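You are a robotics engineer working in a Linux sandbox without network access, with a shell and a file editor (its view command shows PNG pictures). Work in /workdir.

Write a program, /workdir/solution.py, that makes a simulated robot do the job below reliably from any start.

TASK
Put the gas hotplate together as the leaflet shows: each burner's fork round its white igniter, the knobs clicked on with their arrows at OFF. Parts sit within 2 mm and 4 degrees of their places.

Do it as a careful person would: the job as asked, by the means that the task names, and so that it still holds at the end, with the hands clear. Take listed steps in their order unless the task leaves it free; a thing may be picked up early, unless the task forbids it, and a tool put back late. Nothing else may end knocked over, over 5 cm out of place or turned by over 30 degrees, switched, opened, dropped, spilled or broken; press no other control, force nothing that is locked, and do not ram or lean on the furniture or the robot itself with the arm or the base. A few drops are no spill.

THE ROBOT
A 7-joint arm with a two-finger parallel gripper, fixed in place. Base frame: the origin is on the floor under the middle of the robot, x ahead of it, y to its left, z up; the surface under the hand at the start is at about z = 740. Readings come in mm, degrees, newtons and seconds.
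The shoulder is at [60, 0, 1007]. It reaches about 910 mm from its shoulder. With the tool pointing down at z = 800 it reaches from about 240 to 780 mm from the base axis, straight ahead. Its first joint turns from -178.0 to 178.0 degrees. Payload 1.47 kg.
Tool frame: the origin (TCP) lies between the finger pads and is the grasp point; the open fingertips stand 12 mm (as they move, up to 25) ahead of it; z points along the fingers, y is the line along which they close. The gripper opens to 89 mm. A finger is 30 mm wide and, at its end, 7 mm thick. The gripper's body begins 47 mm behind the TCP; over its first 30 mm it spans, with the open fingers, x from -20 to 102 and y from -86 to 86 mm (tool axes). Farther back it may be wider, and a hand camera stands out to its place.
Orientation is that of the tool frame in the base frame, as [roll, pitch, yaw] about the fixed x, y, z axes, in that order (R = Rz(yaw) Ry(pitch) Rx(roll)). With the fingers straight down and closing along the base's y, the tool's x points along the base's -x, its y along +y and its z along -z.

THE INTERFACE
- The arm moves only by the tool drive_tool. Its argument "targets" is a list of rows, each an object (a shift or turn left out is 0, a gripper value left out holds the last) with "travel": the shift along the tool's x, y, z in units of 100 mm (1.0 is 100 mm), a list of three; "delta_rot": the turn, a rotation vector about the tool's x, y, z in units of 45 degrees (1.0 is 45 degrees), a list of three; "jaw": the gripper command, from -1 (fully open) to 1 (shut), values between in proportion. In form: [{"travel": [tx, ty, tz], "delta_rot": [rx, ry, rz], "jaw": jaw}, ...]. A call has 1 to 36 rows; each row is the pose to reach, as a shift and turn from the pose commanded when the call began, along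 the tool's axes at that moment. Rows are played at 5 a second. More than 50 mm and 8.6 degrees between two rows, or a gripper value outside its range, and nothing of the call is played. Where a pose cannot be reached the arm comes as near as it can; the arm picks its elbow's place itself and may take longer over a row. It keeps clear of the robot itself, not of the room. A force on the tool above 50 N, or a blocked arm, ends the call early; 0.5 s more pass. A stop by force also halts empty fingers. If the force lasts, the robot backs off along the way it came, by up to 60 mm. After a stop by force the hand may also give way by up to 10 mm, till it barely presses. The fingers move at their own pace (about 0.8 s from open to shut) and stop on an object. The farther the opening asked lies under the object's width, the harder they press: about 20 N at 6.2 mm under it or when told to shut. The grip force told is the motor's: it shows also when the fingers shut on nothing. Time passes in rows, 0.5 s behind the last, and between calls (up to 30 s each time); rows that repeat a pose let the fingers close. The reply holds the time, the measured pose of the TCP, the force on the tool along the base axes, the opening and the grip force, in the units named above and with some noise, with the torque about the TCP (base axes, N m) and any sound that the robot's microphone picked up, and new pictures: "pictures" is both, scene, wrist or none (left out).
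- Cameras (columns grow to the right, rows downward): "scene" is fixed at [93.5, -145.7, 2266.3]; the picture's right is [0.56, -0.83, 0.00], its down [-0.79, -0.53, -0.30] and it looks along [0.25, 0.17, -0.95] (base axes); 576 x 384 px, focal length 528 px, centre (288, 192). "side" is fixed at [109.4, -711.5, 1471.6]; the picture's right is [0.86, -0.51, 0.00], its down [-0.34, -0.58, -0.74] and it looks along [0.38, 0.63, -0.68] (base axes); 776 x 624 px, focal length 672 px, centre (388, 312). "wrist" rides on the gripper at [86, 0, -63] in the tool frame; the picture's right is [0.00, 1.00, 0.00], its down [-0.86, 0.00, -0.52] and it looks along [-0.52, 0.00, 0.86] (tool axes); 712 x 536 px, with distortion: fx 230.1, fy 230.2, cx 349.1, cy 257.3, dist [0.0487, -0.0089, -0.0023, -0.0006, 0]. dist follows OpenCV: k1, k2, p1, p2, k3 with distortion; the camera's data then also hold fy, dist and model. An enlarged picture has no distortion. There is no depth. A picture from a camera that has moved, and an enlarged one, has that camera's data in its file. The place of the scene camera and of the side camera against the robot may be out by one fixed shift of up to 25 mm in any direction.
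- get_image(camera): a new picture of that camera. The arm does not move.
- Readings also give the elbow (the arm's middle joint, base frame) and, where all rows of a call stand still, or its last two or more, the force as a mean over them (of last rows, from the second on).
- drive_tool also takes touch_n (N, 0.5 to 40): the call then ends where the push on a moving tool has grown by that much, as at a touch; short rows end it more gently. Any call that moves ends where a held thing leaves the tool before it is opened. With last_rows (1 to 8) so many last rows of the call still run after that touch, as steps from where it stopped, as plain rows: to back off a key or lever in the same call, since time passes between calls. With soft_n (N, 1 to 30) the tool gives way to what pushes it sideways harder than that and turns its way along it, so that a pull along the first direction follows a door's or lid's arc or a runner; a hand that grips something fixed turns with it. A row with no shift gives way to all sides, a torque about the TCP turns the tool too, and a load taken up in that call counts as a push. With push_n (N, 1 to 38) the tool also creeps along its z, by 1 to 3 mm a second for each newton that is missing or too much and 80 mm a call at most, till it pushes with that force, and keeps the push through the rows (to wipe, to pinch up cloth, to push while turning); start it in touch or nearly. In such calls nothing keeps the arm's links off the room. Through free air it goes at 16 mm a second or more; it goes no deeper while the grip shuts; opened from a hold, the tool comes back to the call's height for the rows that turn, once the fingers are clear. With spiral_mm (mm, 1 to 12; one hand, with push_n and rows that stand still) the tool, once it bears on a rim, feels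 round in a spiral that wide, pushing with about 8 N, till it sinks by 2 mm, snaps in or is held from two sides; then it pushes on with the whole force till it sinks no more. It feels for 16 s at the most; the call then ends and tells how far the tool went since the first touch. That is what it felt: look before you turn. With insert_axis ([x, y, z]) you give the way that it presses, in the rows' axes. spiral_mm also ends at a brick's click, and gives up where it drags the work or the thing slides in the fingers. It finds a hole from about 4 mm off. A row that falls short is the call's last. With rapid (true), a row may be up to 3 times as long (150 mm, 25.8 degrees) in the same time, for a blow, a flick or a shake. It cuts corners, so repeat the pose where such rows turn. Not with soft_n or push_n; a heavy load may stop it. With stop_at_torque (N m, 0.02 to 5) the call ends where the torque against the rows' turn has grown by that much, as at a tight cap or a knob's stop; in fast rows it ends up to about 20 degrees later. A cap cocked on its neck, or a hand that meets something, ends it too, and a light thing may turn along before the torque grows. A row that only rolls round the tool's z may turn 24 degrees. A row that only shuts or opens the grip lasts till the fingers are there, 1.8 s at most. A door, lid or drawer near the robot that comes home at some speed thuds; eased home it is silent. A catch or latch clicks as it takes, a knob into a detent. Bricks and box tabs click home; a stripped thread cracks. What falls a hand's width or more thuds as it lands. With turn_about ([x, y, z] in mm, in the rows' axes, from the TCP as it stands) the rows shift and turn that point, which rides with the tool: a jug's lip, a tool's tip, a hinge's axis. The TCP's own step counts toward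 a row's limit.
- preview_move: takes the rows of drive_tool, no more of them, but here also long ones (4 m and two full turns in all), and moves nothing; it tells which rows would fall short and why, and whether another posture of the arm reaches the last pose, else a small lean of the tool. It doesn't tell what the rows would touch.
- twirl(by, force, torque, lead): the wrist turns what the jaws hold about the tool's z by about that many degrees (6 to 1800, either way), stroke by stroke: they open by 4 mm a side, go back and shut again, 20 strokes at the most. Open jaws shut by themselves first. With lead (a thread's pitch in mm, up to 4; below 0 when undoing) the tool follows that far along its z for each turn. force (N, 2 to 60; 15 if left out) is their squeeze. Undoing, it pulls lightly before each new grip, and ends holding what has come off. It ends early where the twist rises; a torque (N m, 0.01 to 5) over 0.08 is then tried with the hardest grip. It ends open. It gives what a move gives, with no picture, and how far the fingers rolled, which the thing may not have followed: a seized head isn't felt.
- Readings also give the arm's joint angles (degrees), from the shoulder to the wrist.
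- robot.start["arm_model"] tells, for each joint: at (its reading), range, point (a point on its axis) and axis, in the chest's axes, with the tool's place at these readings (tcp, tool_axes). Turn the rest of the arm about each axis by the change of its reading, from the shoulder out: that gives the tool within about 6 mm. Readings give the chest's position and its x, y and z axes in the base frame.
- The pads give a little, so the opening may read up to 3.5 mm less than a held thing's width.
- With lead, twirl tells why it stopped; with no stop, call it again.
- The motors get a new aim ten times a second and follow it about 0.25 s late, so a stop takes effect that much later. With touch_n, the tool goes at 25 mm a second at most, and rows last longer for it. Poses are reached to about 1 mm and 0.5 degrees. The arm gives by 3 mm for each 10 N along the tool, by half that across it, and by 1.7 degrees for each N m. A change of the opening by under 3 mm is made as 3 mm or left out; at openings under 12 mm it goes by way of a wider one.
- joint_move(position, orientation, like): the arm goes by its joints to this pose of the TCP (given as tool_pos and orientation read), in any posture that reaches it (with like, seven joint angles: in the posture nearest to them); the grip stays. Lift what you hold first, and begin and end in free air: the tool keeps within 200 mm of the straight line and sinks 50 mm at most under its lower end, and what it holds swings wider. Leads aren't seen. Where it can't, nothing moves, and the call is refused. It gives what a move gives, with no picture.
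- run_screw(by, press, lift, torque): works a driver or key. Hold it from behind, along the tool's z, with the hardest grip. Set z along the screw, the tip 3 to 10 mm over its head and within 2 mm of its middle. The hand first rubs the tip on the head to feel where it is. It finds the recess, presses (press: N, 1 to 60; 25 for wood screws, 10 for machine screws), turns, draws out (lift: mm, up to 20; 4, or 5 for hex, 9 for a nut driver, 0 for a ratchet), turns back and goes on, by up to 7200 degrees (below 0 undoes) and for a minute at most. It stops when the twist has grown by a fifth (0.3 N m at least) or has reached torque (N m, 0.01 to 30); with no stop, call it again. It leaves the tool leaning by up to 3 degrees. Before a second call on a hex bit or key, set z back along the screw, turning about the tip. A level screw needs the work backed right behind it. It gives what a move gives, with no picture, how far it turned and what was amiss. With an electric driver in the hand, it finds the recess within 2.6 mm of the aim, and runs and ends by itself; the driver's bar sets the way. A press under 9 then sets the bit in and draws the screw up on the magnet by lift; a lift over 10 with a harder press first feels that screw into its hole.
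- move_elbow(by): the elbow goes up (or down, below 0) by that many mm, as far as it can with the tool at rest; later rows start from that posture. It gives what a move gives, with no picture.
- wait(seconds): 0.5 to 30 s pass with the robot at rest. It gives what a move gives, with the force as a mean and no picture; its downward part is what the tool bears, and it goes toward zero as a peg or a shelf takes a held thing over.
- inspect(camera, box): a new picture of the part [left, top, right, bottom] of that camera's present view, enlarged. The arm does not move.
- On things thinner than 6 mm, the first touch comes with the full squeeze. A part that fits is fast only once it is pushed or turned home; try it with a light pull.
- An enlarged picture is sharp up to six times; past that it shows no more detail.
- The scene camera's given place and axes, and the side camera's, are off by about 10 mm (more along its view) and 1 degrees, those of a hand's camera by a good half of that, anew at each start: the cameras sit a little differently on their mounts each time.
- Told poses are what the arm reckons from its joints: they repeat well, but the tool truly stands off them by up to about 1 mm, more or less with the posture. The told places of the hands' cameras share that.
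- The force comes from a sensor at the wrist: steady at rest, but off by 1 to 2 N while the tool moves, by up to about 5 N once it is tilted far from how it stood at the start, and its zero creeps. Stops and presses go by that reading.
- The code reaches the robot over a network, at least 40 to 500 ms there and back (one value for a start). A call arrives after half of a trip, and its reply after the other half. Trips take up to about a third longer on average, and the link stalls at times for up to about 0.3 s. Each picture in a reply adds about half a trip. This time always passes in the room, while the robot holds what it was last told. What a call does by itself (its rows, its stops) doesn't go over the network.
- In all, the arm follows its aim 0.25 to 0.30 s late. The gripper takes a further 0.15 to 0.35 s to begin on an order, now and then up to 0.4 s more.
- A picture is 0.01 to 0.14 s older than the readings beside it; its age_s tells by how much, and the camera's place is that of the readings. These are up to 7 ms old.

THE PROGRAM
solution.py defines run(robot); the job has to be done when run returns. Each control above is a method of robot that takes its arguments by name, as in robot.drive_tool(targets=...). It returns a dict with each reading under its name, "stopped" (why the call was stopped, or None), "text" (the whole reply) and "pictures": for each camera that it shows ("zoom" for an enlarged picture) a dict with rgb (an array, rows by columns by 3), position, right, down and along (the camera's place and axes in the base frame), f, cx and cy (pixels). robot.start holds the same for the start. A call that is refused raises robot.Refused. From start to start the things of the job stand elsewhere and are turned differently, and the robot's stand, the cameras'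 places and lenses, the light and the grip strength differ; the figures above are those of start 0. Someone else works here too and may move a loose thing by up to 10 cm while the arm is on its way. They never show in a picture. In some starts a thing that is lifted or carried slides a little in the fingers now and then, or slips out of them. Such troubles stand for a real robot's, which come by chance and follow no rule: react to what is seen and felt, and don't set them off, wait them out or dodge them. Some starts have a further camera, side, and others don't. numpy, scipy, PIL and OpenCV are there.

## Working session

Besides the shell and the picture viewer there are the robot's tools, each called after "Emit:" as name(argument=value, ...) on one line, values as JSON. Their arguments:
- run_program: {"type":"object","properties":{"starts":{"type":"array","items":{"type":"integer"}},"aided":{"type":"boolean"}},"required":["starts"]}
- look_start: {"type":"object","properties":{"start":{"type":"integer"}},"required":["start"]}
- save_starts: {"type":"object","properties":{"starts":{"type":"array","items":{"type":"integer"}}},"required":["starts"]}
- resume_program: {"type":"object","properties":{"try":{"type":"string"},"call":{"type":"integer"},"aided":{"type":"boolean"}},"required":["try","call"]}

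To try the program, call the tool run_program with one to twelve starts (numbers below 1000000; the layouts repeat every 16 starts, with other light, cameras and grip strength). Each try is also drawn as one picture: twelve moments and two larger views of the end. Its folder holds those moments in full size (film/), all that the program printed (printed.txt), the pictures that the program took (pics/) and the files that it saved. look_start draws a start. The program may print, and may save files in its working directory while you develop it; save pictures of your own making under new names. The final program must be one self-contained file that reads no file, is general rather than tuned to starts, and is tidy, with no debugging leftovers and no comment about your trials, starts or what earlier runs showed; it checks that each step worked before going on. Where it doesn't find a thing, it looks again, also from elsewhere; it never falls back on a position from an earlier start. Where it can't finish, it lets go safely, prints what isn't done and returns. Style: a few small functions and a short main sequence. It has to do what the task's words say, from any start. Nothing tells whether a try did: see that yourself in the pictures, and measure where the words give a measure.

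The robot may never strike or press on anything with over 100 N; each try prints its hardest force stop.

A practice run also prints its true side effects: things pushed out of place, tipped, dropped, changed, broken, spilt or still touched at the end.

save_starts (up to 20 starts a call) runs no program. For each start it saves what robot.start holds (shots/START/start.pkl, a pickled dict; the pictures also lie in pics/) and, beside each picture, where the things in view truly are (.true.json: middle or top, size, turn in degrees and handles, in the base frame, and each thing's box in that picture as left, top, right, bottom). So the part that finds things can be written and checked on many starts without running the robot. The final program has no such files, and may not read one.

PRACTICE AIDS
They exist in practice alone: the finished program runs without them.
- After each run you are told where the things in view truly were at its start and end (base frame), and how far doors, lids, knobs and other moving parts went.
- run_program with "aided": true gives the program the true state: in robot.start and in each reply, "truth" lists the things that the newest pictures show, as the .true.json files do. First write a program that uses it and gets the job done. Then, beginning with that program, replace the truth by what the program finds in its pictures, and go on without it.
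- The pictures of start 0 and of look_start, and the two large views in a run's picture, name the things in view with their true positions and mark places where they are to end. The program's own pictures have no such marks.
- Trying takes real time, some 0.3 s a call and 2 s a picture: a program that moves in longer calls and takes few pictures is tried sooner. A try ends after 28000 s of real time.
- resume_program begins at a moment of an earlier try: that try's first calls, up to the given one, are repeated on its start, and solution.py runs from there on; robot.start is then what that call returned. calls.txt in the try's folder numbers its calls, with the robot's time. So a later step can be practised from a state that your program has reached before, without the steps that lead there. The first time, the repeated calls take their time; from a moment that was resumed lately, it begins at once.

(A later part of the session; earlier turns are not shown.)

Emit:
run_program(starts=[43,18,21,22,25,29], aided=true)

```text
start 43: the program ran to its end; ended at 560 s after 252 calls; force stops 0; side effects: none; picture: runs/015_start43/film.png
truly, at the start (base frame, mm): hotplate base middle [446.0, -30.0, 789.0], turned -90.0 degrees; large drip ring middle [310.0, 346.0, 747.0], turned -86.0 degrees; large burner body middle [719.0, 179.0, 756.0], turned -78.0 degrees; large flame ring middle [699.0, 33.0, 748.0], turned -84.0 degrees; black ring cap middle [693.0, -134.0, 747.0], turned -111.0 degrees; inner flame crown middle [300.0, 489.0, 750.0], turned -115.0 degrees; inner burner disc middle [523.0, 254.0, 747.0], turned 71.0 degrees; large grate middle [587.0, 426.0, 774.0], turned 10.0 degrees; small drip ring middle [357.0, -378.0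, 747.0], turned -72.0 degrees; small burner body middle [696.0, -260.0, 755.0], turned -95.0 degrees; small flame ring middle [799.0, -424.0, 748.0], turned 83.0 degrees; small burner disc middle [710.0, -396.0, 747.0], turned 162.0 degrees; small grate middle [547.0, -373.0, 774.0], turned 90.0 degrees; red gas knob middle [374.0, -516.0, 754.0], turned 95.0 degrees; red gas knob middle [526.0, -497.0, 754.0], turned 22.0 degrees; red gas knob middle [437.0, -567.0, 754.0], turned -127.0 degrees
truly, at the end (base frame, mm): hotplate base middle [446.0, -30.0, 789.0], turned -90.0 degrees; large drip ring middle [473.0, 81.0, 807.0], turned -126.0 degrees; large burner body middle [467.0, 80.0, 822.0], turned -90.0 degrees; large flame ring middle [473.0, 80.0, 834.0], turned -74.0 degrees; black ring cap middle [474.0, 81.0, 843.0], turned -81.0 degrees; inner flame crown middle [474.0, 80.0, 836.0], turned -166.0 degrees; inner burner disc middle [474.0, 79.0, 847.0], turned 11.0 degrees; large grate middle [474.0, 80.0, 834.0], turned 0.0 degrees; small drip ring middle [473.0, -155.0, 807.0], turned -40.0 degrees; small burner body middle [468.0, -155.0, 821.0], turned -90.0 degrees; small flame ring middle [474.0, -155.0, 834.0], turned 114.0 degrees; small burner disc middle [474.0, -155.0, 843.0], turned 152.0 degrees; small grate middle [474.0, -155.0, 834.0], turned 90.0 degrees; red gas knob middle [322.0, 30.0, 817.0], turned -90.0 degrees; red gas knob middle [322.0, -155.0, 817.0], turned -90.0 degrees; red gas knob middle [322.0, 130.0, 817.0], turned -90.0 degrees
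the fingers met something on their way to the small drip ring

start 18: the program ran to its end; ended at 505 s after 234 calls; force stops 0; side effects: none; picture: runs/015_start18/film.png
truly, at the start (base frame, mm): hotplate base middle [419.0, 110.0, 789.0], turned -89.0 degrees; large drip ring middle [457.0, 499.0, 747.0], turned -109.0 degrees; large burner body middle [706.0, 320.0, 756.0], turned -87.0 degrees; large flame ring middle [676.0, 198.0, 748.0], turned -98.0 degrees; black ring cap middle [686.0, -33.0, 747.0], turned -158.0 degrees; inner flame crown middle [408.0, 671.0, 750.0], turned -67.0 degrees; inner burner disc middle [301.0, 614.0, 747.0], turned -25.0 degrees; large grate middle [737.0, 534.0, 774.0], turned -121.0 degrees; small drip ring middle [348.0, -218.0, 747.0], turned -81.0 degrees; small burner body middle [723.0, -167.0, 755.0], turned -175.0 degrees; small flame ring middle [727.0, -333.0, 748.0], turned 114.0 degrees; small burner disc middle [515.0, -421.0, 747.0], turned 78.0 degrees; small grate middle [570.0, -232.0, 774.0], turned -87.0 degrees; red gas knob middle [311.0, -341.0, 754.0], turned -103.0 degrees; red gas knob middle [418.0, -437.0, 754.0], turned 29.0 degrees; red gas knob middle [429.0, -347.0, 754.0], turned 104.0 degrees
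truly, at the end (base frame, mm): hotplate base middle [419.0, 110.0, 789.0], turned -89.0 degrees; large drip ring middle [444.0, 220.0, 807.0], turned -127.0 degrees; large burner body middle [438.0, 221.0, 822.0], turned -88.0 degrees; large flame ring middle [444.0, 221.0, 834.0], turned -86.0 degrees; black ring cap middle [444.0, 221.0, 843.0], turned -126.0 degrees; inner flame crown middle [445.0, 221.0, 836.0], turned -116.0 degrees; inner burner disc middle [446.0, 220.0, 847.0], turned -64.0 degrees; large grate middle [444.0, 221.0, 834.0], turned -179.0 degrees; small drip ring middle [449.0, -14.0, 807.0], turned -40.0 degrees; small burner body middle [444.0, -15.0, 821.0], turned -88.0 degrees; small flame ring middle [450.0, -15.0, 834.0], turned 165.0 degrees; small burner disc middle [450.0, -14.0, 843.0], turned 120.0 degrees; small grate middle [450.0, -14.0, 834.0], turned -89.0 degrees; red gas knob middle [292.0, 267.0, 817.0], turned -88.0 degrees; red gas knob middle [298.0, -18.0, 817.0], turned -89.0 degrees; red gas knob middle [294.0, 167.0, 817.0], turned -88.0 degrees

start 21: the program ran to its end; ended at 337 s after 161 calls; force stops 0; side effects: pressed on the robot itself with the arm or base; picture: runs/015_start21/film.png
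truly, at the start (base frame, mm): hotplate base middle [418.0, 79.0, 789.0], turned -92.0 degrees; large drip ring middle [365.0, 453.0, 747.0], turned 178.0 degrees; large burner body middle [699.0, 203.0, 756.0], turned -169.0 degrees; large flame ring middle [696.0, 52.0, 748.0], turned -100.0 degrees; black ring cap middle [718.0, -73.0, 747.0], turned -179.0 degrees; inner flame crown middle [451.0, 594.0, 750.0], turned 125.0 degrees; inner burner disc middle [328.0, 622.0, 747.0], turned -24.0 degrees; large grate middle [630.0, 487.0, 774.0], turned 118.0 degrees; small drip ring middle [382.0, -284.0, 747.0], turned -22.0 degrees; small burner body middle [847.0, -240.0, 755.0], turned 153.0 degrees; small flame ring middle [771.0, -371.0, 748.0], turned 70.0 degrees; small burner disc middle [638.0, -205.0, 747.0], turned 98.0 degrees; small grate middle [602.0, -396.0, 774.0], turned 57.0 degrees; red gas knob middle [309.0, -459.0, 754.0], turned 91.0 degrees; red gas knob middle [421.0, -513.0, 754.0], turned -165.0 degrees; red gas knob middle [372.0, -428.0, 754.0], turned 56.0 degrees
truly, at the end (base frame, mm): hotplate base middle [418.0, 79.0, 789.0], turned -92.0 degrees; large drip ring middle [448.0, 188.0, 807.0], turned 144.0 degrees; large burner body middle [443.0, 189.0, 822.0], turned -92.0 degrees; large flame ring middle [448.0, 189.0, 834.0], turned -82.0 degrees; black ring cap middle [448.0, 188.0, 843.0], turned -150.0 degrees; inner flame crown middle [449.0, 188.0, 836.0], turned 93.0 degrees; inner burner disc middle [449.0, 189.0, 847.0], turned -69.0 degrees; large grate middle [438.0, 175.0, 834.0], turned 89.0 degrees; small drip ring middle [442.0, -46.0, 807.0], turned 6.0 degrees; small burner body middle [436.0, -46.0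, 821.0], turned -92.0 degrees; small flame ring middle [442.0, -47.0, 834.0], turned 59.0 degrees; small burner disc middle [442.0, -47.0, 843.0], turned 107.0 degrees; small grate middle [602.0, -396.0, 774.0], turned 57.0 degrees; red gas knob middle [309.0, -459.0, 754.0], turned 91.0 degrees; red gas knob middle [421.0, -513.0, 754.0], turned -165.0 degrees; red gas knob middle [372.0, -428.0, 754.0], turned 56.0 degrees
the arm did not get to its goal: stopped in row 1: the arm was blocked (forearm on the robot's body); the commanded pose is now the measured one
Traceback (most recent call last):
  File "solution.py", line 871, in mount
    set_down(job, place)
    ~~~~~~~~^^^^^^^^^^^^
  File "solution.py", line 901, in g
    try: r=f(*a,**k)
           ~^^^^^^^^
  File "solution.py", line 815, in set_down
    travel(job, raised(place, part.entry + 20) @ inv(job.held))
    ~~~~~~^^^^^^^^^^^^^^^^^^^^^^^^^^^^^^^^^^^^^^^^^^^^^^^^^^^^^
  File "solution.py", line 901, in g
    try: r=f(*a,**k)
           ~^^^^^^^^
  File "solution.py", line 681, in travel
    raise Trouble(f"the arm did not get to its goal: {arm.reply['stopped'] or 'out of reach'}")
<run_path>.Trouble: the arm did not get to its goal: stopped in row 1: the arm was blocked (forearm on the robot's body); the commanded pose is now the measured one

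During handling of the above exception, another exception occurred:

Traceback (most recent call last):
  File "solution.py", line 956, in run
    try: _run(_Spy(robot))
         ~~~~^^^^^^^^^^^^^
  File "solution.py", line 889, in run
    mount(job, part)
    ~~~~~^^^^^^^^^^^
  File "solution.py", line 953, in mount
    _J[:]=[j,p.name]; _say('==',p.name); return _mount(j,p)
                                                ~~~~~~^^^^^
  File "solution.py", line 880, in mount
    recover(job, part)
    ~~~~~~~^^^^^^^^^^^
  File "solution.py", line 968, in recover
    travel(job,hand_pose(spot,0,tilt)@frame(0,0,0,0,0,roll)@frame(-25,0,-190),WIDEST)
    ~~~~~~^^^^^^^^^^^^^^^^^^^^^^^^^^^^^^^^^^^^^^^^^^^^^^^^^^^^^^^^^^^^^^^^^^^^^^^^^^^
  File "solution.py", line 901, in g
    try: r=f(*a,**k)
           ~^^^^^^^^
  File "solution.py", line 681, in travel
    raise Trouble(f"the arm did not get to its goal: {arm.reply['stopped'] or 'out of reach'}")
<run_path>.Trouble: the arm did not get to its goal: stopped in row 6: the arm was blocked (arm near the robot's body); the commanded pose is now the measured one

start 22: the program ran to its end; ended at 636 s after 285 calls; force stops 0; side effects: none; picture: runs/015_start22/film.png
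truly, at the start (base frame, mm): hotplate base middle [425.0, 22.0, 789.0], turned -88.0 degrees; large drip ring middle [360.0, 376.0, 747.0], turned -91.0 degrees; large burner body middle [724.0, 208.0, 756.0], turned 118.0 degrees; large flame ring middle [669.0, 71.0, 748.0], turned -91.0 degrees; black ring cap middle [725.0, -76.0, 747.0], turned -125.0 degrees; inner flame crown middle [535.0, 560.0, 750.0], turned 15.0 degrees; inner burner disc middle [384.0, 575.0, 747.0], turned 157.0 degrees; large grate middle [634.0, 406.0, 774.0], turned -175.0 degrees; small drip ring middle [328.0, -322.0, 747.0], turned -102.0 degrees; small burner body middle [677.0, -252.0, 755.0], turned -111.0 degrees; small flame ring middle [458.0, -306.0, 748.0], turned -13.0 degrees; small burner disc middle [823.0, -329.0, 747.0], turned -126.0 degrees; small grate middle [614.0, -469.0, 774.0], turned -1.0 degrees; red gas knob middle [364.0, -458.0, 754.0], turned -37.0 degrees; red gas knob middle [385.0, -525.0, 754.0], turned -46.0 degrees; red gas knob middle [451.0, -439.0, 754.0], turned -115.0 degrees
truly, at the end (base frame, mm): hotplate base middle [425.0, 22.0, 789.0], turned -88.0 degrees; large drip ring middle [448.0, 133.0, 807.0], turned -121.0 degrees; large burner body middle [443.0, 133.0, 822.0], turned -88.0 degrees; large flame ring middle [448.0, 133.0, 834.0], turned -36.0 degrees; black ring cap middle [449.0, 133.0, 843.0], turned -103.0 degrees; inner flame crown middle [448.0, 134.0, 836.0], turned -35.0 degrees; inner burner disc middle [448.0, 135.0, 847.0], turned 122.0 degrees; large grate middle [449.0, 133.0, 834.0], turned -178.0 degrees; small drip ring middle [456.0, -102.0, 807.0], turned -71.0 degrees; small burner body middle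 [450.0, -102.0, 821.0], turned -88.0 degrees; small flame ring middle [457.0, -101.0, 834.0], turned 9.0 degrees; small burner disc middle [457.0, -102.0, 843.0], turned -165.0 degrees; small grate middle [456.0, -102.0, 834.0], turned 2.0 degrees; red gas knob middle [305.0, -106.0, 817.0], turned -88.0 degrees; red gas knob middle [300.0, 79.0, 817.0], turned -88.0 degrees; red gas knob middle [297.0, 179.0, 817.0], turned -89.0 degrees
the arm did not get to its goal: stopped in row 6: the held thing left the tool; the commanded pose is now the measured one
the arm did not get to its goal: stopped in row 11: the held thing left the tool; the commanded pose is now the measured one
the arm did not get to its goal: stopped in row 6: the held thing left the tool; the commanded pose is now the measured one

start 25: the program ran to its end; ended at 271 s after 116 calls; force stops 0; side effects: none; picture: runs/015_start25/film.png
truly, at the start (base frame, mm): hotplate base middle [446.0, 70.0, 789.0], turned -90.0 degrees; large drip ring middle [352.0, 416.0, 747.0], turned -82.0 degrees; large burner body middle [720.0, 270.0, 756.0], turned -15.0 degrees; large flame ring middle [690.0, 126.0, 748.0], turned -82.0 degrees; black ring cap middle [709.0, -16.0, 747.0], turned -151.0 degrees; inner flame crown middle [440.0, 592.0, 750.0], turned -121.0 degrees; inner burner disc middle [341.0, 659.0, 747.0], turned -62.0 degrees; large grate middle [734.0, 474.0, 774.0], turned -98.0 degrees; small drip ring middle [342.0, -268.0, 747.0], turned -82.0 degrees; small burner body middle [746.0, -226.0, 755.0], turned 145.0 degrees; small flame ring middle [853.0, -227.0, 748.0], turned -143.0 degrees; small burner disc middle [691.0, -417.0, 747.0],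 turned -90.0 degrees; small grate middle [542.0, -275.0, 774.0], turned -87.0 degrees; red gas knob middle [385.0, -390.0, 754.0], turned -90.0 degrees; red gas knob middle [323.0, -495.0, 754.0], turned 162.0 degrees; red gas knob middle [420.0, -513.0, 754.0], turned 130.0 degrees
truly, at the end (base frame, mm): hotplate base middle [446.0, 70.0, 789.0], turned -90.0 degrees; large drip ring middle [473.0, 180.0, 807.0], turned -121.0 degrees; large burner body middle [467.0, 180.0, 822.0], turned -90.0 degrees; large flame ring middle [472.0, 180.0, 834.0], turned -72.0 degrees; black ring cap middle [709.0, -16.0, 747.0], turned -151.0 degrees; inner flame crown middle [473.0, 181.0, 836.0], turned -161.0 degrees; inner burner disc middle [341.0, 659.0, 747.0], turned -62.0 degrees; large grate middle [734.0, 474.0, 774.0], turned -98.0 degrees; small drip ring middle [473.0, -54.0, 807.0], turned -51.0 degrees; small burner body middle [467.0, -55.0, 821.0], turned -90.0 degrees; small flame ring middle [474.0, -54.0, 834.0], turned 167.0 degrees; small burner disc middle [691.0, -417.0, 747.0], turned -90.0 degrees; small grate middle [542.0, -275.0, 774.0], turned -87.0 degrees; red gas knob middle [385.0, -390.0, 754.0], turned -90.0 degrees; red gas knob middle [323.0, -495.0, 754.0], turned 162.0 degrees; red gas knob middle [420.0, -513.0, 754.0], turned 130.0 degrees
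the arm did not get to its goal: out of reach
Traceback (most recent call last):
  File "solution.py", line 870, in mount
    pick_up(job, part, grip)
    ~~~~~~~^^^^^^^^^^^^^^^^^
  File "solution.py", line 901, in g
    try: r=f(*a,**k)
           ~^^^^^^^^
  File "solution.py", line 763, in pick_up
    travel(job, raised(part.pose @ grip, 60), part.width + PLAY)
    ~~~~~~^^^^^^^^^^^^^^^^^^^^^^^^^^^^^^^^^^^^^^^^^^^^^^^^^^^^^^
  File "solution.py", line 901, in g
    try: r=f(*a,**k)
           ~^^^^^^^^
  File "solution.py", line 681, in travel
    raise Trouble(f"the arm did not get to its goal: {arm.reply['stopped'] or 'out of reach'}")
<run_path>.Trouble: the arm did not get to its goal: out of reach

During handling of the above exception, another exception occurred:

Traceback (most recent call last):
  File "solution.py", line 956, in run
    try: _run(_Spy(robot))
         ~~~~^^^^^^^^^^^^^
  File "solution.py", line 889, in run
    mount(job, part)
    ~~~~~^^^^^^^^^^^
  File "solution.py", line 953, in mount
    _J[:]=[j,p.name]; _say('==',p.name); return _mount(j,p)
                                                ~~~~~~^^^^^
  File "solution.py", line 880, in mount
    recover(job, part)
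    ~~~~~~~^^^^^^^^^^^
  File "solution.py", line 968, in recover
    travel(job,hand_pose(spot,0,tilt)@frame(0,0,0,0,0,roll)@frame(-25,0,-190),WIDEST)
    ~~~~~~^^^^^^^^^^^^^^^^^^^^^^^^^^^^^^^^^^^^^^^^^^^^^^^^^^^^^^^^^^^^^^^^^^^^^^^^^^^
  File "solution.py", line 901, in g
    try: r=f(*a,**k)
           ~^^^^^^^^
  File "solution.py", line 681, in travel
    raise Trouble(f"the arm did not get to its goal: {arm.reply['stopped'] or 'out of reach'}")
<run_path>.Trouble: the arm did not get to its goal: out of reach

start 29: the program ran to its end; ended at 679 s after 306 calls; force stops 0; side effects: none; picture: runs/015_start29/film.png
truly, at the start (base frame, mm): hotplate base middle [473.0, 37.0, 789.0], turned -90.0 degrees; large drip ring middle [454.0, 384.0, 747.0], turned -98.0 degrees; large burner body middle [742.0, 205.0, 756.0], turned -53.0 degrees; large flame ring middle [738.0, 67.0, 748.0], turned -91.0 degrees; black ring cap middle [785.0, -59.0, 747.0], turned 75.0 degrees; inner flame crown middle [313.0, 327.0, 750.0], turned 144.0 degrees; inner burner disc middle [485.0, 543.0, 747.0], turned 45.0 degrees; large grate middle [706.0, 505.0, 774.0], turned -74.0 degrees; small drip ring middle [394.0, -338.0, 747.0], turned -91.0 degrees; small burner body middle [748.0, -177.0, 755.0], turned 83.0 degrees; small flame ring middle [767.0, -264.0, 748.0], turned 2.0 degrees; small burner disc middle [807.0, -403.0, 747.0], turned -60.0 degrees; small grate middle [595.0, -370.0, 774.0], turned -106.0 degrees; red gas knob middle [305.0, -516.0, 754.0], turned 64.0 degrees; red gas knob middle [416.0, -478.0, 754.0], turned 83.0 degrees; red gas knob middle [430.0, -565.0, 754.0], turned -167.0 degrees
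truly, at the end (base frame, mm): hotplate base middle [473.0, 37.0, 789.0], turned -90.0 degrees; large drip ring middle [500.0, 146.0, 807.0], turned -117.0 degrees; large burner body middle [494.0, 145.0, 822.0], turned -78.0 degrees; large flame ring middle [500.0, 147.0, 834.0], turned -71.0 degrees; black ring cap middle [500.0, 146.0, 843.0], turned 175.0 degrees; inner flame crown middle [500.0, 147.0, 836.0], turned 110.0 degrees; inner burner disc middle [500.0, 148.0, 847.0], turned 14.0 degrees; large grate middle [502.0, 146.0, 834.0], turned -90.0 degrees; small drip ring middle [500.0, -88.0, 807.0], turned -62.0 degrees; small burner body middle [494.0, -88.0, 821.0], turned -90.0 degrees; small flame ring middle [500.0, -89.0, 834.0], turned 32.0 degrees; small burner disc middle [500.0, -90.0, 843.0], turned -80.0 degrees; small grate middle [501.0, -89.0, 834.0], turned -90.0 degrees; red gas knob middle [349.0, -88.0, 817.0], turned -90.0 degrees; red gas knob middle [349.0, 97.0, 817.0], turned -90.0 degrees; red gas knob middle [350.0, 197.0, 817.0], turned -90.0 degrees
the arm did not get to its goal: stopped in row 9: the held thing left the tool; the commanded pose is now the measured one
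the fingers met something on their way to the large burner body
the arm did not get to its goal: stopped in row 25: the held thing left the tool; the commanded pose is now the measured one
```

```bash
cd /workdir && ls && wc -l src/*.py dbg/*.py && cat src/a_geometry.py src/b_parts.py src/c_arm.py
```

```text
__pycache__
build.sh
cal1.pkl
cal1b.pkl
dbg
dev.py
devlib.py
geo.py
lg.sh
m.py
pics
refine.py
runs
sheet.py
shots
show.py
solution.py
src
start0
t1.py
t10.py
t11.py
t12.py
t2.py
t3.py
t4.py
t5.py
t6.py
t7.py
t8.py
t9.py
v
   72 src/a_geometry.py
  140 src/b_parts.py
  117 src/c_arm.py
  184 src/d_vision.py
  103 src/e_survey.py
  274 src/f_job.py
   11 dbg/grasp.py
   19 dbg/grate.py
   68 dbg/log.py
   16 dbg/lost.py
   22 dbg/survey.py
 1026 total
"""Puts the gas hotplate together, in the order of its leaflet.

The hand camera is calibrated on the hotplate. Each part is then found by its colour, measured by
fitting its known edges, picked up, measured again in the fingers, lowered on to its seat by touch
and checked. Lengths are in mm, angles in degrees; poses are 4 x 4 matrices.
"""
from dataclasses import dataclass

import cv2
import numpy as np
from numpy.linalg import inv, norm
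from scipy.spatial.transform import Rotation

UP = np.array([0.0, 0.0, 1.0])


class Trouble(Exception):
    """A step did not work out."""


# ---------------------------------------------------------------- poses

def frame(*values):
    """The pose for a shift and a rotation vector: x, y, z, rx, ry, rz (0 where left out)."""
    return frames(np.r_[values, np.zeros(6 - len(values))])


def frames(values):
    """The same as frame, for an array of such rows."""
    poses = np.zeros(values.shape[:-1] + (4, 4))
    poses[..., :3, :3] = Rotation.from_rotvec(values[..., 3:], degrees=True).as_matrix()
    poses[..., :3, 3] = values[..., :3]
    poses[..., 3, 3] = 1
    return poses


def values_of(pose):
    """The inverse of frames."""
    turn = Rotation.from_matrix(pose[..., :3, :3]).as_rotvec(degrees=True)
    return np.concatenate([pose[..., :3, 3], turn], axis=-1)


def spin(angle):
    return frame(0, 0, 0, 0, 0, angle)


def raised(pose, by):
    return frame(0, 0, by) @ pose


def apply(pose, points):
    return np.asarray(points, float) @ np.swapaxes(pose[..., :3, :3], -1, -2) + pose[..., None, :3, 3]


def wrap(angle, period=360):
    return (angle + period / 2) % period - period / 2


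def heading(pose):
    """The turn about the vertical, read from the pose's y axis."""
    return np.degrees(np.arctan2(-pose[..., 0, 1], pose[..., 1, 1]))


def lean(pose):
    """The angle between the pose's z axis and the vertical line."""
    return np.degrees(np.arccos(np.minimum(abs(pose[..., 2, 2]), 1)))


def unit(vectors):
    return vectors / norm(vectors, axis=-1, keepdims=True)


# ---------------------------------------------------------------- the hotplate and its parts
# A shape is a list of edge samples. Each holds four corners of the solid's cross-section (the one
# that stands out most, as seen from the camera, makes the edge), the edge's direction and its
# shade: 1 where the solid is brighter than what lies beside it, -1 where darker, 0 if unknown.

def samples(points, along, section, shade):
    out = np.cross(along, UP)
    corners = [points + side * out + z * UP for side, z in (section * 4)[:4]]
    return np.stack(corners + [along, np.full_like(along, shade)], axis=1)


def circle(section, shade=0, hole=False, at=(0, 0)):
    """The outline of a turned solid, or of a hole in one; section lists (radius, height)."""
    count = int(np.clip(section[0][0] * 3.1, 31, 101))
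    angle = np.arange(count) * 2 * np.pi / count
    way = -1 if hole else 1
    along = way * np.c_[-np.sin(angle), np.cos(angle), 0 * angle]
    return samples(np.r_[at, 0.0], along, [(way * r, z) for r, z in section], shade)


def line(start, end, section, shade=0, step=1.5):
    """A straight edge with the solid on its left; section lists (way to the right, height)."""
    start, end = np.r_[start, 0.0], np.r_[end, 0.0]
    count = max(2, int(norm(end - start) / step))
    points = start + np.outer((np.arange(count) + 0.5) / count, end - start)
    return samples(points, np.tile(unit(end - start), (count, 1)), section, shade)


def bar(start, end, half, low, high, shade=0, step=1.5):
    """Both long edges of a level bar."""
    section = [(half, low), (half, high)]
    return np.vstack([line(start, end, section, shade, step), line(end, start, section, shade, step)])


def drip_ring(outer, inner):
    return np.vstack([circle([(outer, 0), (outer, 14)]), circle([(outer - 2, 14)], 1, hole=True),
                      circle([(inner + 1.2, 0), (inner, 7.5)], hole=True), circle([(inner + 2, 6.5)])])


def burner_body(flange, dot, top):
    prongs = [bar((x, -flange - 1), (x, -flange - 11.5), 2.5, 17.8, 17.8, 1, 1) for x in (-6.4, 6.4)]
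    tips = [line((x - 2, -flange - 12.1), (x + 2, -flange - 12.1), [(0, 17.8)], 1, 1) for x in (-6.4, 6.4)]
    return np.vstack([circle([(flange, 17.8)]), circle([(flange, 14), (flange, 17.8)]),
                      circle([(dot, top)], -1)] + prongs + tips)


def flame_ring(outer, inner, top, bore=None):
    edges = [circle([(outer, 0), (outer, top)]), circle([(outer, top)]), circle([(inner, top)], hole=True)]
    if bore:
        edges.append(circle([(bore, 0), (inner, top)], hole=True))
    return np.vstack(edges)


def cap(outer, inner=None):
    edges = [circle([(outer, 6), (outer, 12), (outer - 2, 14)], -1)]
    if inner:
        edges.append(circle([(inner, 14)], hole=True))
    return np.vstack(edges)


def grate(half):
    edges = []
    for x, y in ((1, 0), (0, 1), (-1, 0), (0, -1)):
        out, side = np.array([x, y]), np.array([-y, x])
        edges.append(bar(half * out - (half - 6) * side, half * out + (half - 6) * side, 3.3, 25.3, 31.5, -1, 7))
        edges.append(bar(32 * out, (half - 5) * out, 3.4, 58.3, 66, -1, 5))
    return np.vstack(edges)


def knob():
    arrow = [(0, 14.3), (-4.5, 5.5), (-1.9, 5.5), (-1.9, -2.8), (1.9, -2.8), (1.9, 5.5), (4.5, 5.5)]
    edges = [line(a, b, [(0, 27.1)], 1, 1) for a, b in zip(arrow, arrow[1:] + arrow[:1])]
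    return np.vstack(edges + [circle([(17.9, 0), (17.9, 12), (15.9, 14)])])


@dataclass(eq=False)
class Part:
    """A part, in its own frame: the origin is the middle of its underside."""
    name: str
    shape: np.ndarray
    colour: str
    radii: tuple        # inner and outer radius of the face that shows this colour
    face: float         # that face's height
    hold: tuple         # where the fingertips go; they close along y
    width: float        # the opening when it is held
    seat: tuple         # its place on the hotplate
    entry: float        # it may meet the hotplate from this far over its seat
    period: int = 0     # the least turn that leaves it the same; 0 for a round part
    pose: np.ndarray = None
    done: bool = False


# The hotplate's frame: the origin is on its top, under the large burner; y points away from the knobs.
DECK = 60
OUTLINE = [(-120, -194), (340, -194), (340, 116), (-120, 116)]
LARGE, SMALL = (0, 0), (235, 0)
PLATES = [(LARGE, 62), (SMALL, 40)]
IGNITERS = [(0, -57), (235, -35)]
STEMS = [(-50, -151), (50, -151), (235, -151)]
SOCKETS = [(x + i * half, j * half) for x, half in ((0, 97), (235, 78)) for i in (-1, 1) for j in (-1, 1)]
PLATE_EDGES = np.vstack([circle([(r - 0.2, 0), (r - 0.2, 3.8), (r - 1.4, 5)], -1, at=at) for at, r in PLATES])
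FITTING_EDGES = np.vstack([circle([(11, 0), (11, 6)], at=at) for at in SOCKETS]
                          + [circle([(8, 6)], at=at) for at in SOCKETS]
                          + [circle([(12, 0), (12, 3)], at=at) for at in STEMS])


def leaflet_parts():
    """The loose parts, in the order in which the leaflet puts them on."""
    return [
        Part("large drip ring", drip_ring(89, 62.4), "white", (63, 89), 9, (0, 87.4, 4), 3, (*LARGE, 0), 38),
        Part("small drip ring", drip_ring(67.3, 40.8), "white", (41, 67), 9, (0, 65.4, 4), 3.5, (*SMALL, 0), 38),
        Part("large burner body", burner_body(50, 4.9, 31), "white", (0, 50), 18, (0, 0, 19.5), 18,
             (*LARGE, 5.5), 19, 360),
        Part("small burner body", burner_body(28, 12.5, 28.7), "white", (0, 28), 18, (0, 0, 19.5), 33,
             (*SMALL, 5.5), 19, 360),
        Part("inner flame crown", flame_ring(15.8, 10.6, 21), "brass", (9.5, 16), 21, (0, 0, 6), 31,
             (*LARGE, 25.5), 12),
        Part("large flame ring", flame_ring(48.6, 37.3, 17, 39.5), "brass", (36.3, 48), 17, (0, 41.3, 9.5), 14,
             (*LARGE, 25.5), 22),
        Part("small flame ring", flame_ring(26.9, 18.2, 17, 18), "brass", (17, 26.5), 17, (0, 0, 4), 53,
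             (*SMALL, 25.5), 12),
        Part("inner burner disc", cap(18), "black", (0, 18), 12, (0, 0, 4), 36, (*LARGE, 40.5), 7),
        Part("black ring cap", cap(50.8, 35), "black", (35, 50), 12, (0, 41.2, 8), 19, (*LARGE, 36.5), 19),
        Part("small burner disc", cap(29), "black", (0, 29), 12, (0, 0, 4), 58, (*SMALL, 36.5), 7),
        Part("large grate", grate(97), "black", (94, 100), 29, (42, 0, 50.5), 7, (*LARGE, 0), 16, 90),
        Part("small grate", grate(78), "black", (75, 81), 29, (43, 0, 52.5), 7, (*SMALL, 0), 16, 90),
    ] + [Part("red gas knob", knob(), "red", (0, 18), 14, (0, 0, 14.5), 12, (*at, 3), 14, 360) for at in STEMS]


TILTS = np.array([0, 12, 20, 26, 32, 38, 44])


def grips(part):
    """The tool's poses on a part: by turn about the part, by side of the camera, by tilt (camera up)."""
    turns = [90] if part.colour == "red" else range(0, 360, 90 if part.period == 90 else 10)
    tilted = [frame(-max(15 - tilt / 2, 5), 0, 0, 0, tilt) @ frame(15, 0, -tip_depth(part.width)) for tilt in TILTS]
    return np.array([[spin(turn) @ frame(*part.hold, 0, 0, side) @ frame(0, 0, 0, 180) @ tilted for side in (180, 0)]
                     for turn in turns])


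# ---------------------------------------------------------------- the arm

SHOULDER = np.array([60.0, 0.0, 1007.0])
WIDEST = 89


def tip_depth(width):
    """How far the fingertips stand ahead of the TCP: they swing on links of 55 mm."""
    return np.sqrt(55 ** 2 - (width / 2 - 8.9) ** 2) - 29.5


def hand_boxes(width):
    """The fingers and the gripper's body as boxes (least corner, greatest corner) in the tool frame."""
    gap, tip = width / 2, tip_depth(width)
    finger = np.array([[(-15, gap, tip - 39), (15, gap + 7, tip)],
                       [(-8, gap, tip - 39), (8, gap + 13, tip - 11)],
                       [(-17, gap, tip - 55), (17, gap + 28, tip - 36)],
                       [(-17, gap, -95), (17, min(gap + 65, 86), tip - 55)]])
    return np.vstack([finger, np.sort(finger * (1, -1, 1), axis=1), [[(-20, -50, -170), (20, 50, -47)]]])


def hand_points(width):
    """Points all over the hand, with its camera and the wrist."""
    mounts = [[(68, -20, -95), (108, 20, -42)], [(-60, -17, -130), (-20, 17, -75)], [(-48, -48, -290), (48, 48, -130)]]
    grids = [np.meshgrid(*map(np.linspace, low, high, np.minimum((high - low) // 10 + 2, 5).astype(int)))
             for low, high in np.vstack([hand_boxes(width), mounts])]
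    return np.vstack([np.reshape(grid, (3, -1)).T for grid in grids])


def bearing(pose):
    """The direction from the shoulder to a pose."""
    return np.degrees(np.arctan2(pose[..., 1, 3], pose[..., 0, 3] - SHOULDER[0]))


def wrist_roll(tool):
    """0 where the camera is on the hand's far side. The last joint cannot pass 180."""
    return wrap(heading(tool) + 180 - bearing(tool))


def hand_pose(point, roll=0, tilt=0):
    """The tool pointing down at a point, at this wrist roll, then tilted with its camera up."""
    at = frame(*point)
    return at @ spin(bearing(at) + roll) @ frame(0, 0, 0, 180) @ frame(0, 0, 0, 0, tilt)


def between(start, goal, step):
    """Poses from the start to a goal that is turned little against it."""
    change = values_of(inv(start) @ goal)
    count = int(max(norm(change[:3]) / step, norm(change[3:]) / 7.5)) + 1
    return list(start @ frames(np.outer(np.arange(1, count + 1) / count, change)))


def strain(tool):
    """What tool poses cost the arm: near full stretch, at the end of the roll, or with a straight wrist."""
    along = tool[..., :3, 2]
    flange = tool[..., :3, 3] - 247 * along - SHOULDER
    outward = unit(flange - along * np.sum(flange * along, axis=-1, keepdims=True))
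    wrist = flange - 76 * outward
    reach = norm(wrist, axis=-1)
    droop = np.arccos(np.clip((reach ** 2 + 352 ** 2 - 298 ** 2) / (2 * 352 * reach), -1, 1))[..., None]
    forearm = unit(wrist) * np.cos(droop) - unit(UP - unit(wrist) * unit(wrist)[..., 2:]) * np.sin(droop)
    bend = np.degrees(np.arccos(np.clip(np.sum(forearm * along, axis=-1), -1, 1)))
    return (np.maximum(reach - 600, 0) * 0.5 + np.maximum(reach - 635, 0) * 20 + np.maximum(200 - reach, 0)
            + np.maximum(abs(wrist_roll(tool)) - 125, 0) ** 2 * 0.05 + np.maximum(30 - bend, 0) * 2)


class Arm:
    """Drives the tool through poses given in the base frame."""

    def __init__(self, robot):
        self.robot = robot
        self.note(robot.start)
        self.aim = self.pose

    def note(self, reply):
        self.reply = reply
        self.width = reply["width"]
        self.pose = frame(*reply["tool_pos"])
        self.pose[:3, :3] = Rotation.from_euler("xyz", reply["orientation"], degrees=True).as_matrix()

    def play(self, poses, opening=None, **options):
        """One call, one row a pose. Tells whether it ran to its end."""
        steps = values_of(inv(self.aim) @ np.array(poses))
        rows = [{"travel": (step[:3] / 100).tolist(), "delta_rot": (step[3:] / 45).tolist()} for step in steps]
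        if opening is not None:
            rows = [dict(row, jaw=float(np.clip(1 - 2 * opening / WIDEST, -1, 1))) for row in rows]
        self.note(self.robot.drive_tool(targets=rows, **options))
        complete = not self.reply["stopped"] and not any(key.startswith("out of reach") for key in self.reply)
        self.aim = poses[-1] @ frames(values_of(inv(poses[-1]) @ self.pose) / 4) if complete else self.pose
        return complete

    def path(self, goal, step):
        """Poses on the straight line to the goal, turning the way that the last joint allows."""
        start, joint = self.aim, self.reply["joint angles"][6]
        roll = wrap(wrist_roll(start) + joint) - joint
        turn = wrist_roll(goal) - roll + wrap(bearing(goal) - bearing(start))
        if abs(wrap(turn)) < 15:
            turn = wrap(turn)
        rest = values_of(inv(start) @ spin(-turn) @ goal)[3:]
        shift = goal[:3, 3] - start[:3, 3]
        count = int(max(norm(shift) / step, (abs(turn) + norm(rest)) / 7.5)) + 1
        poses = []
        for share in np.arange(1, count + 1) / count:
            poses.append(spin(share * turn) @ start @ frame(0, 0, 0, *share * rest))
            poses[-1][:3, 3] = start[:3, 3] + share * shift
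        return poses

    def follow(self, poses, opening=None, **options):
        return all(self.play(poses[k:k + 36], opening, **options) for k in range(0, len(poses), 36))

    def go(self, goal, opening=None, step=40, **options):
        return self.follow(between(self.aim, goal, step), opening, **options)

    def set_fingers(self, opening):
        self.play([self.aim] * 3, opening)
```

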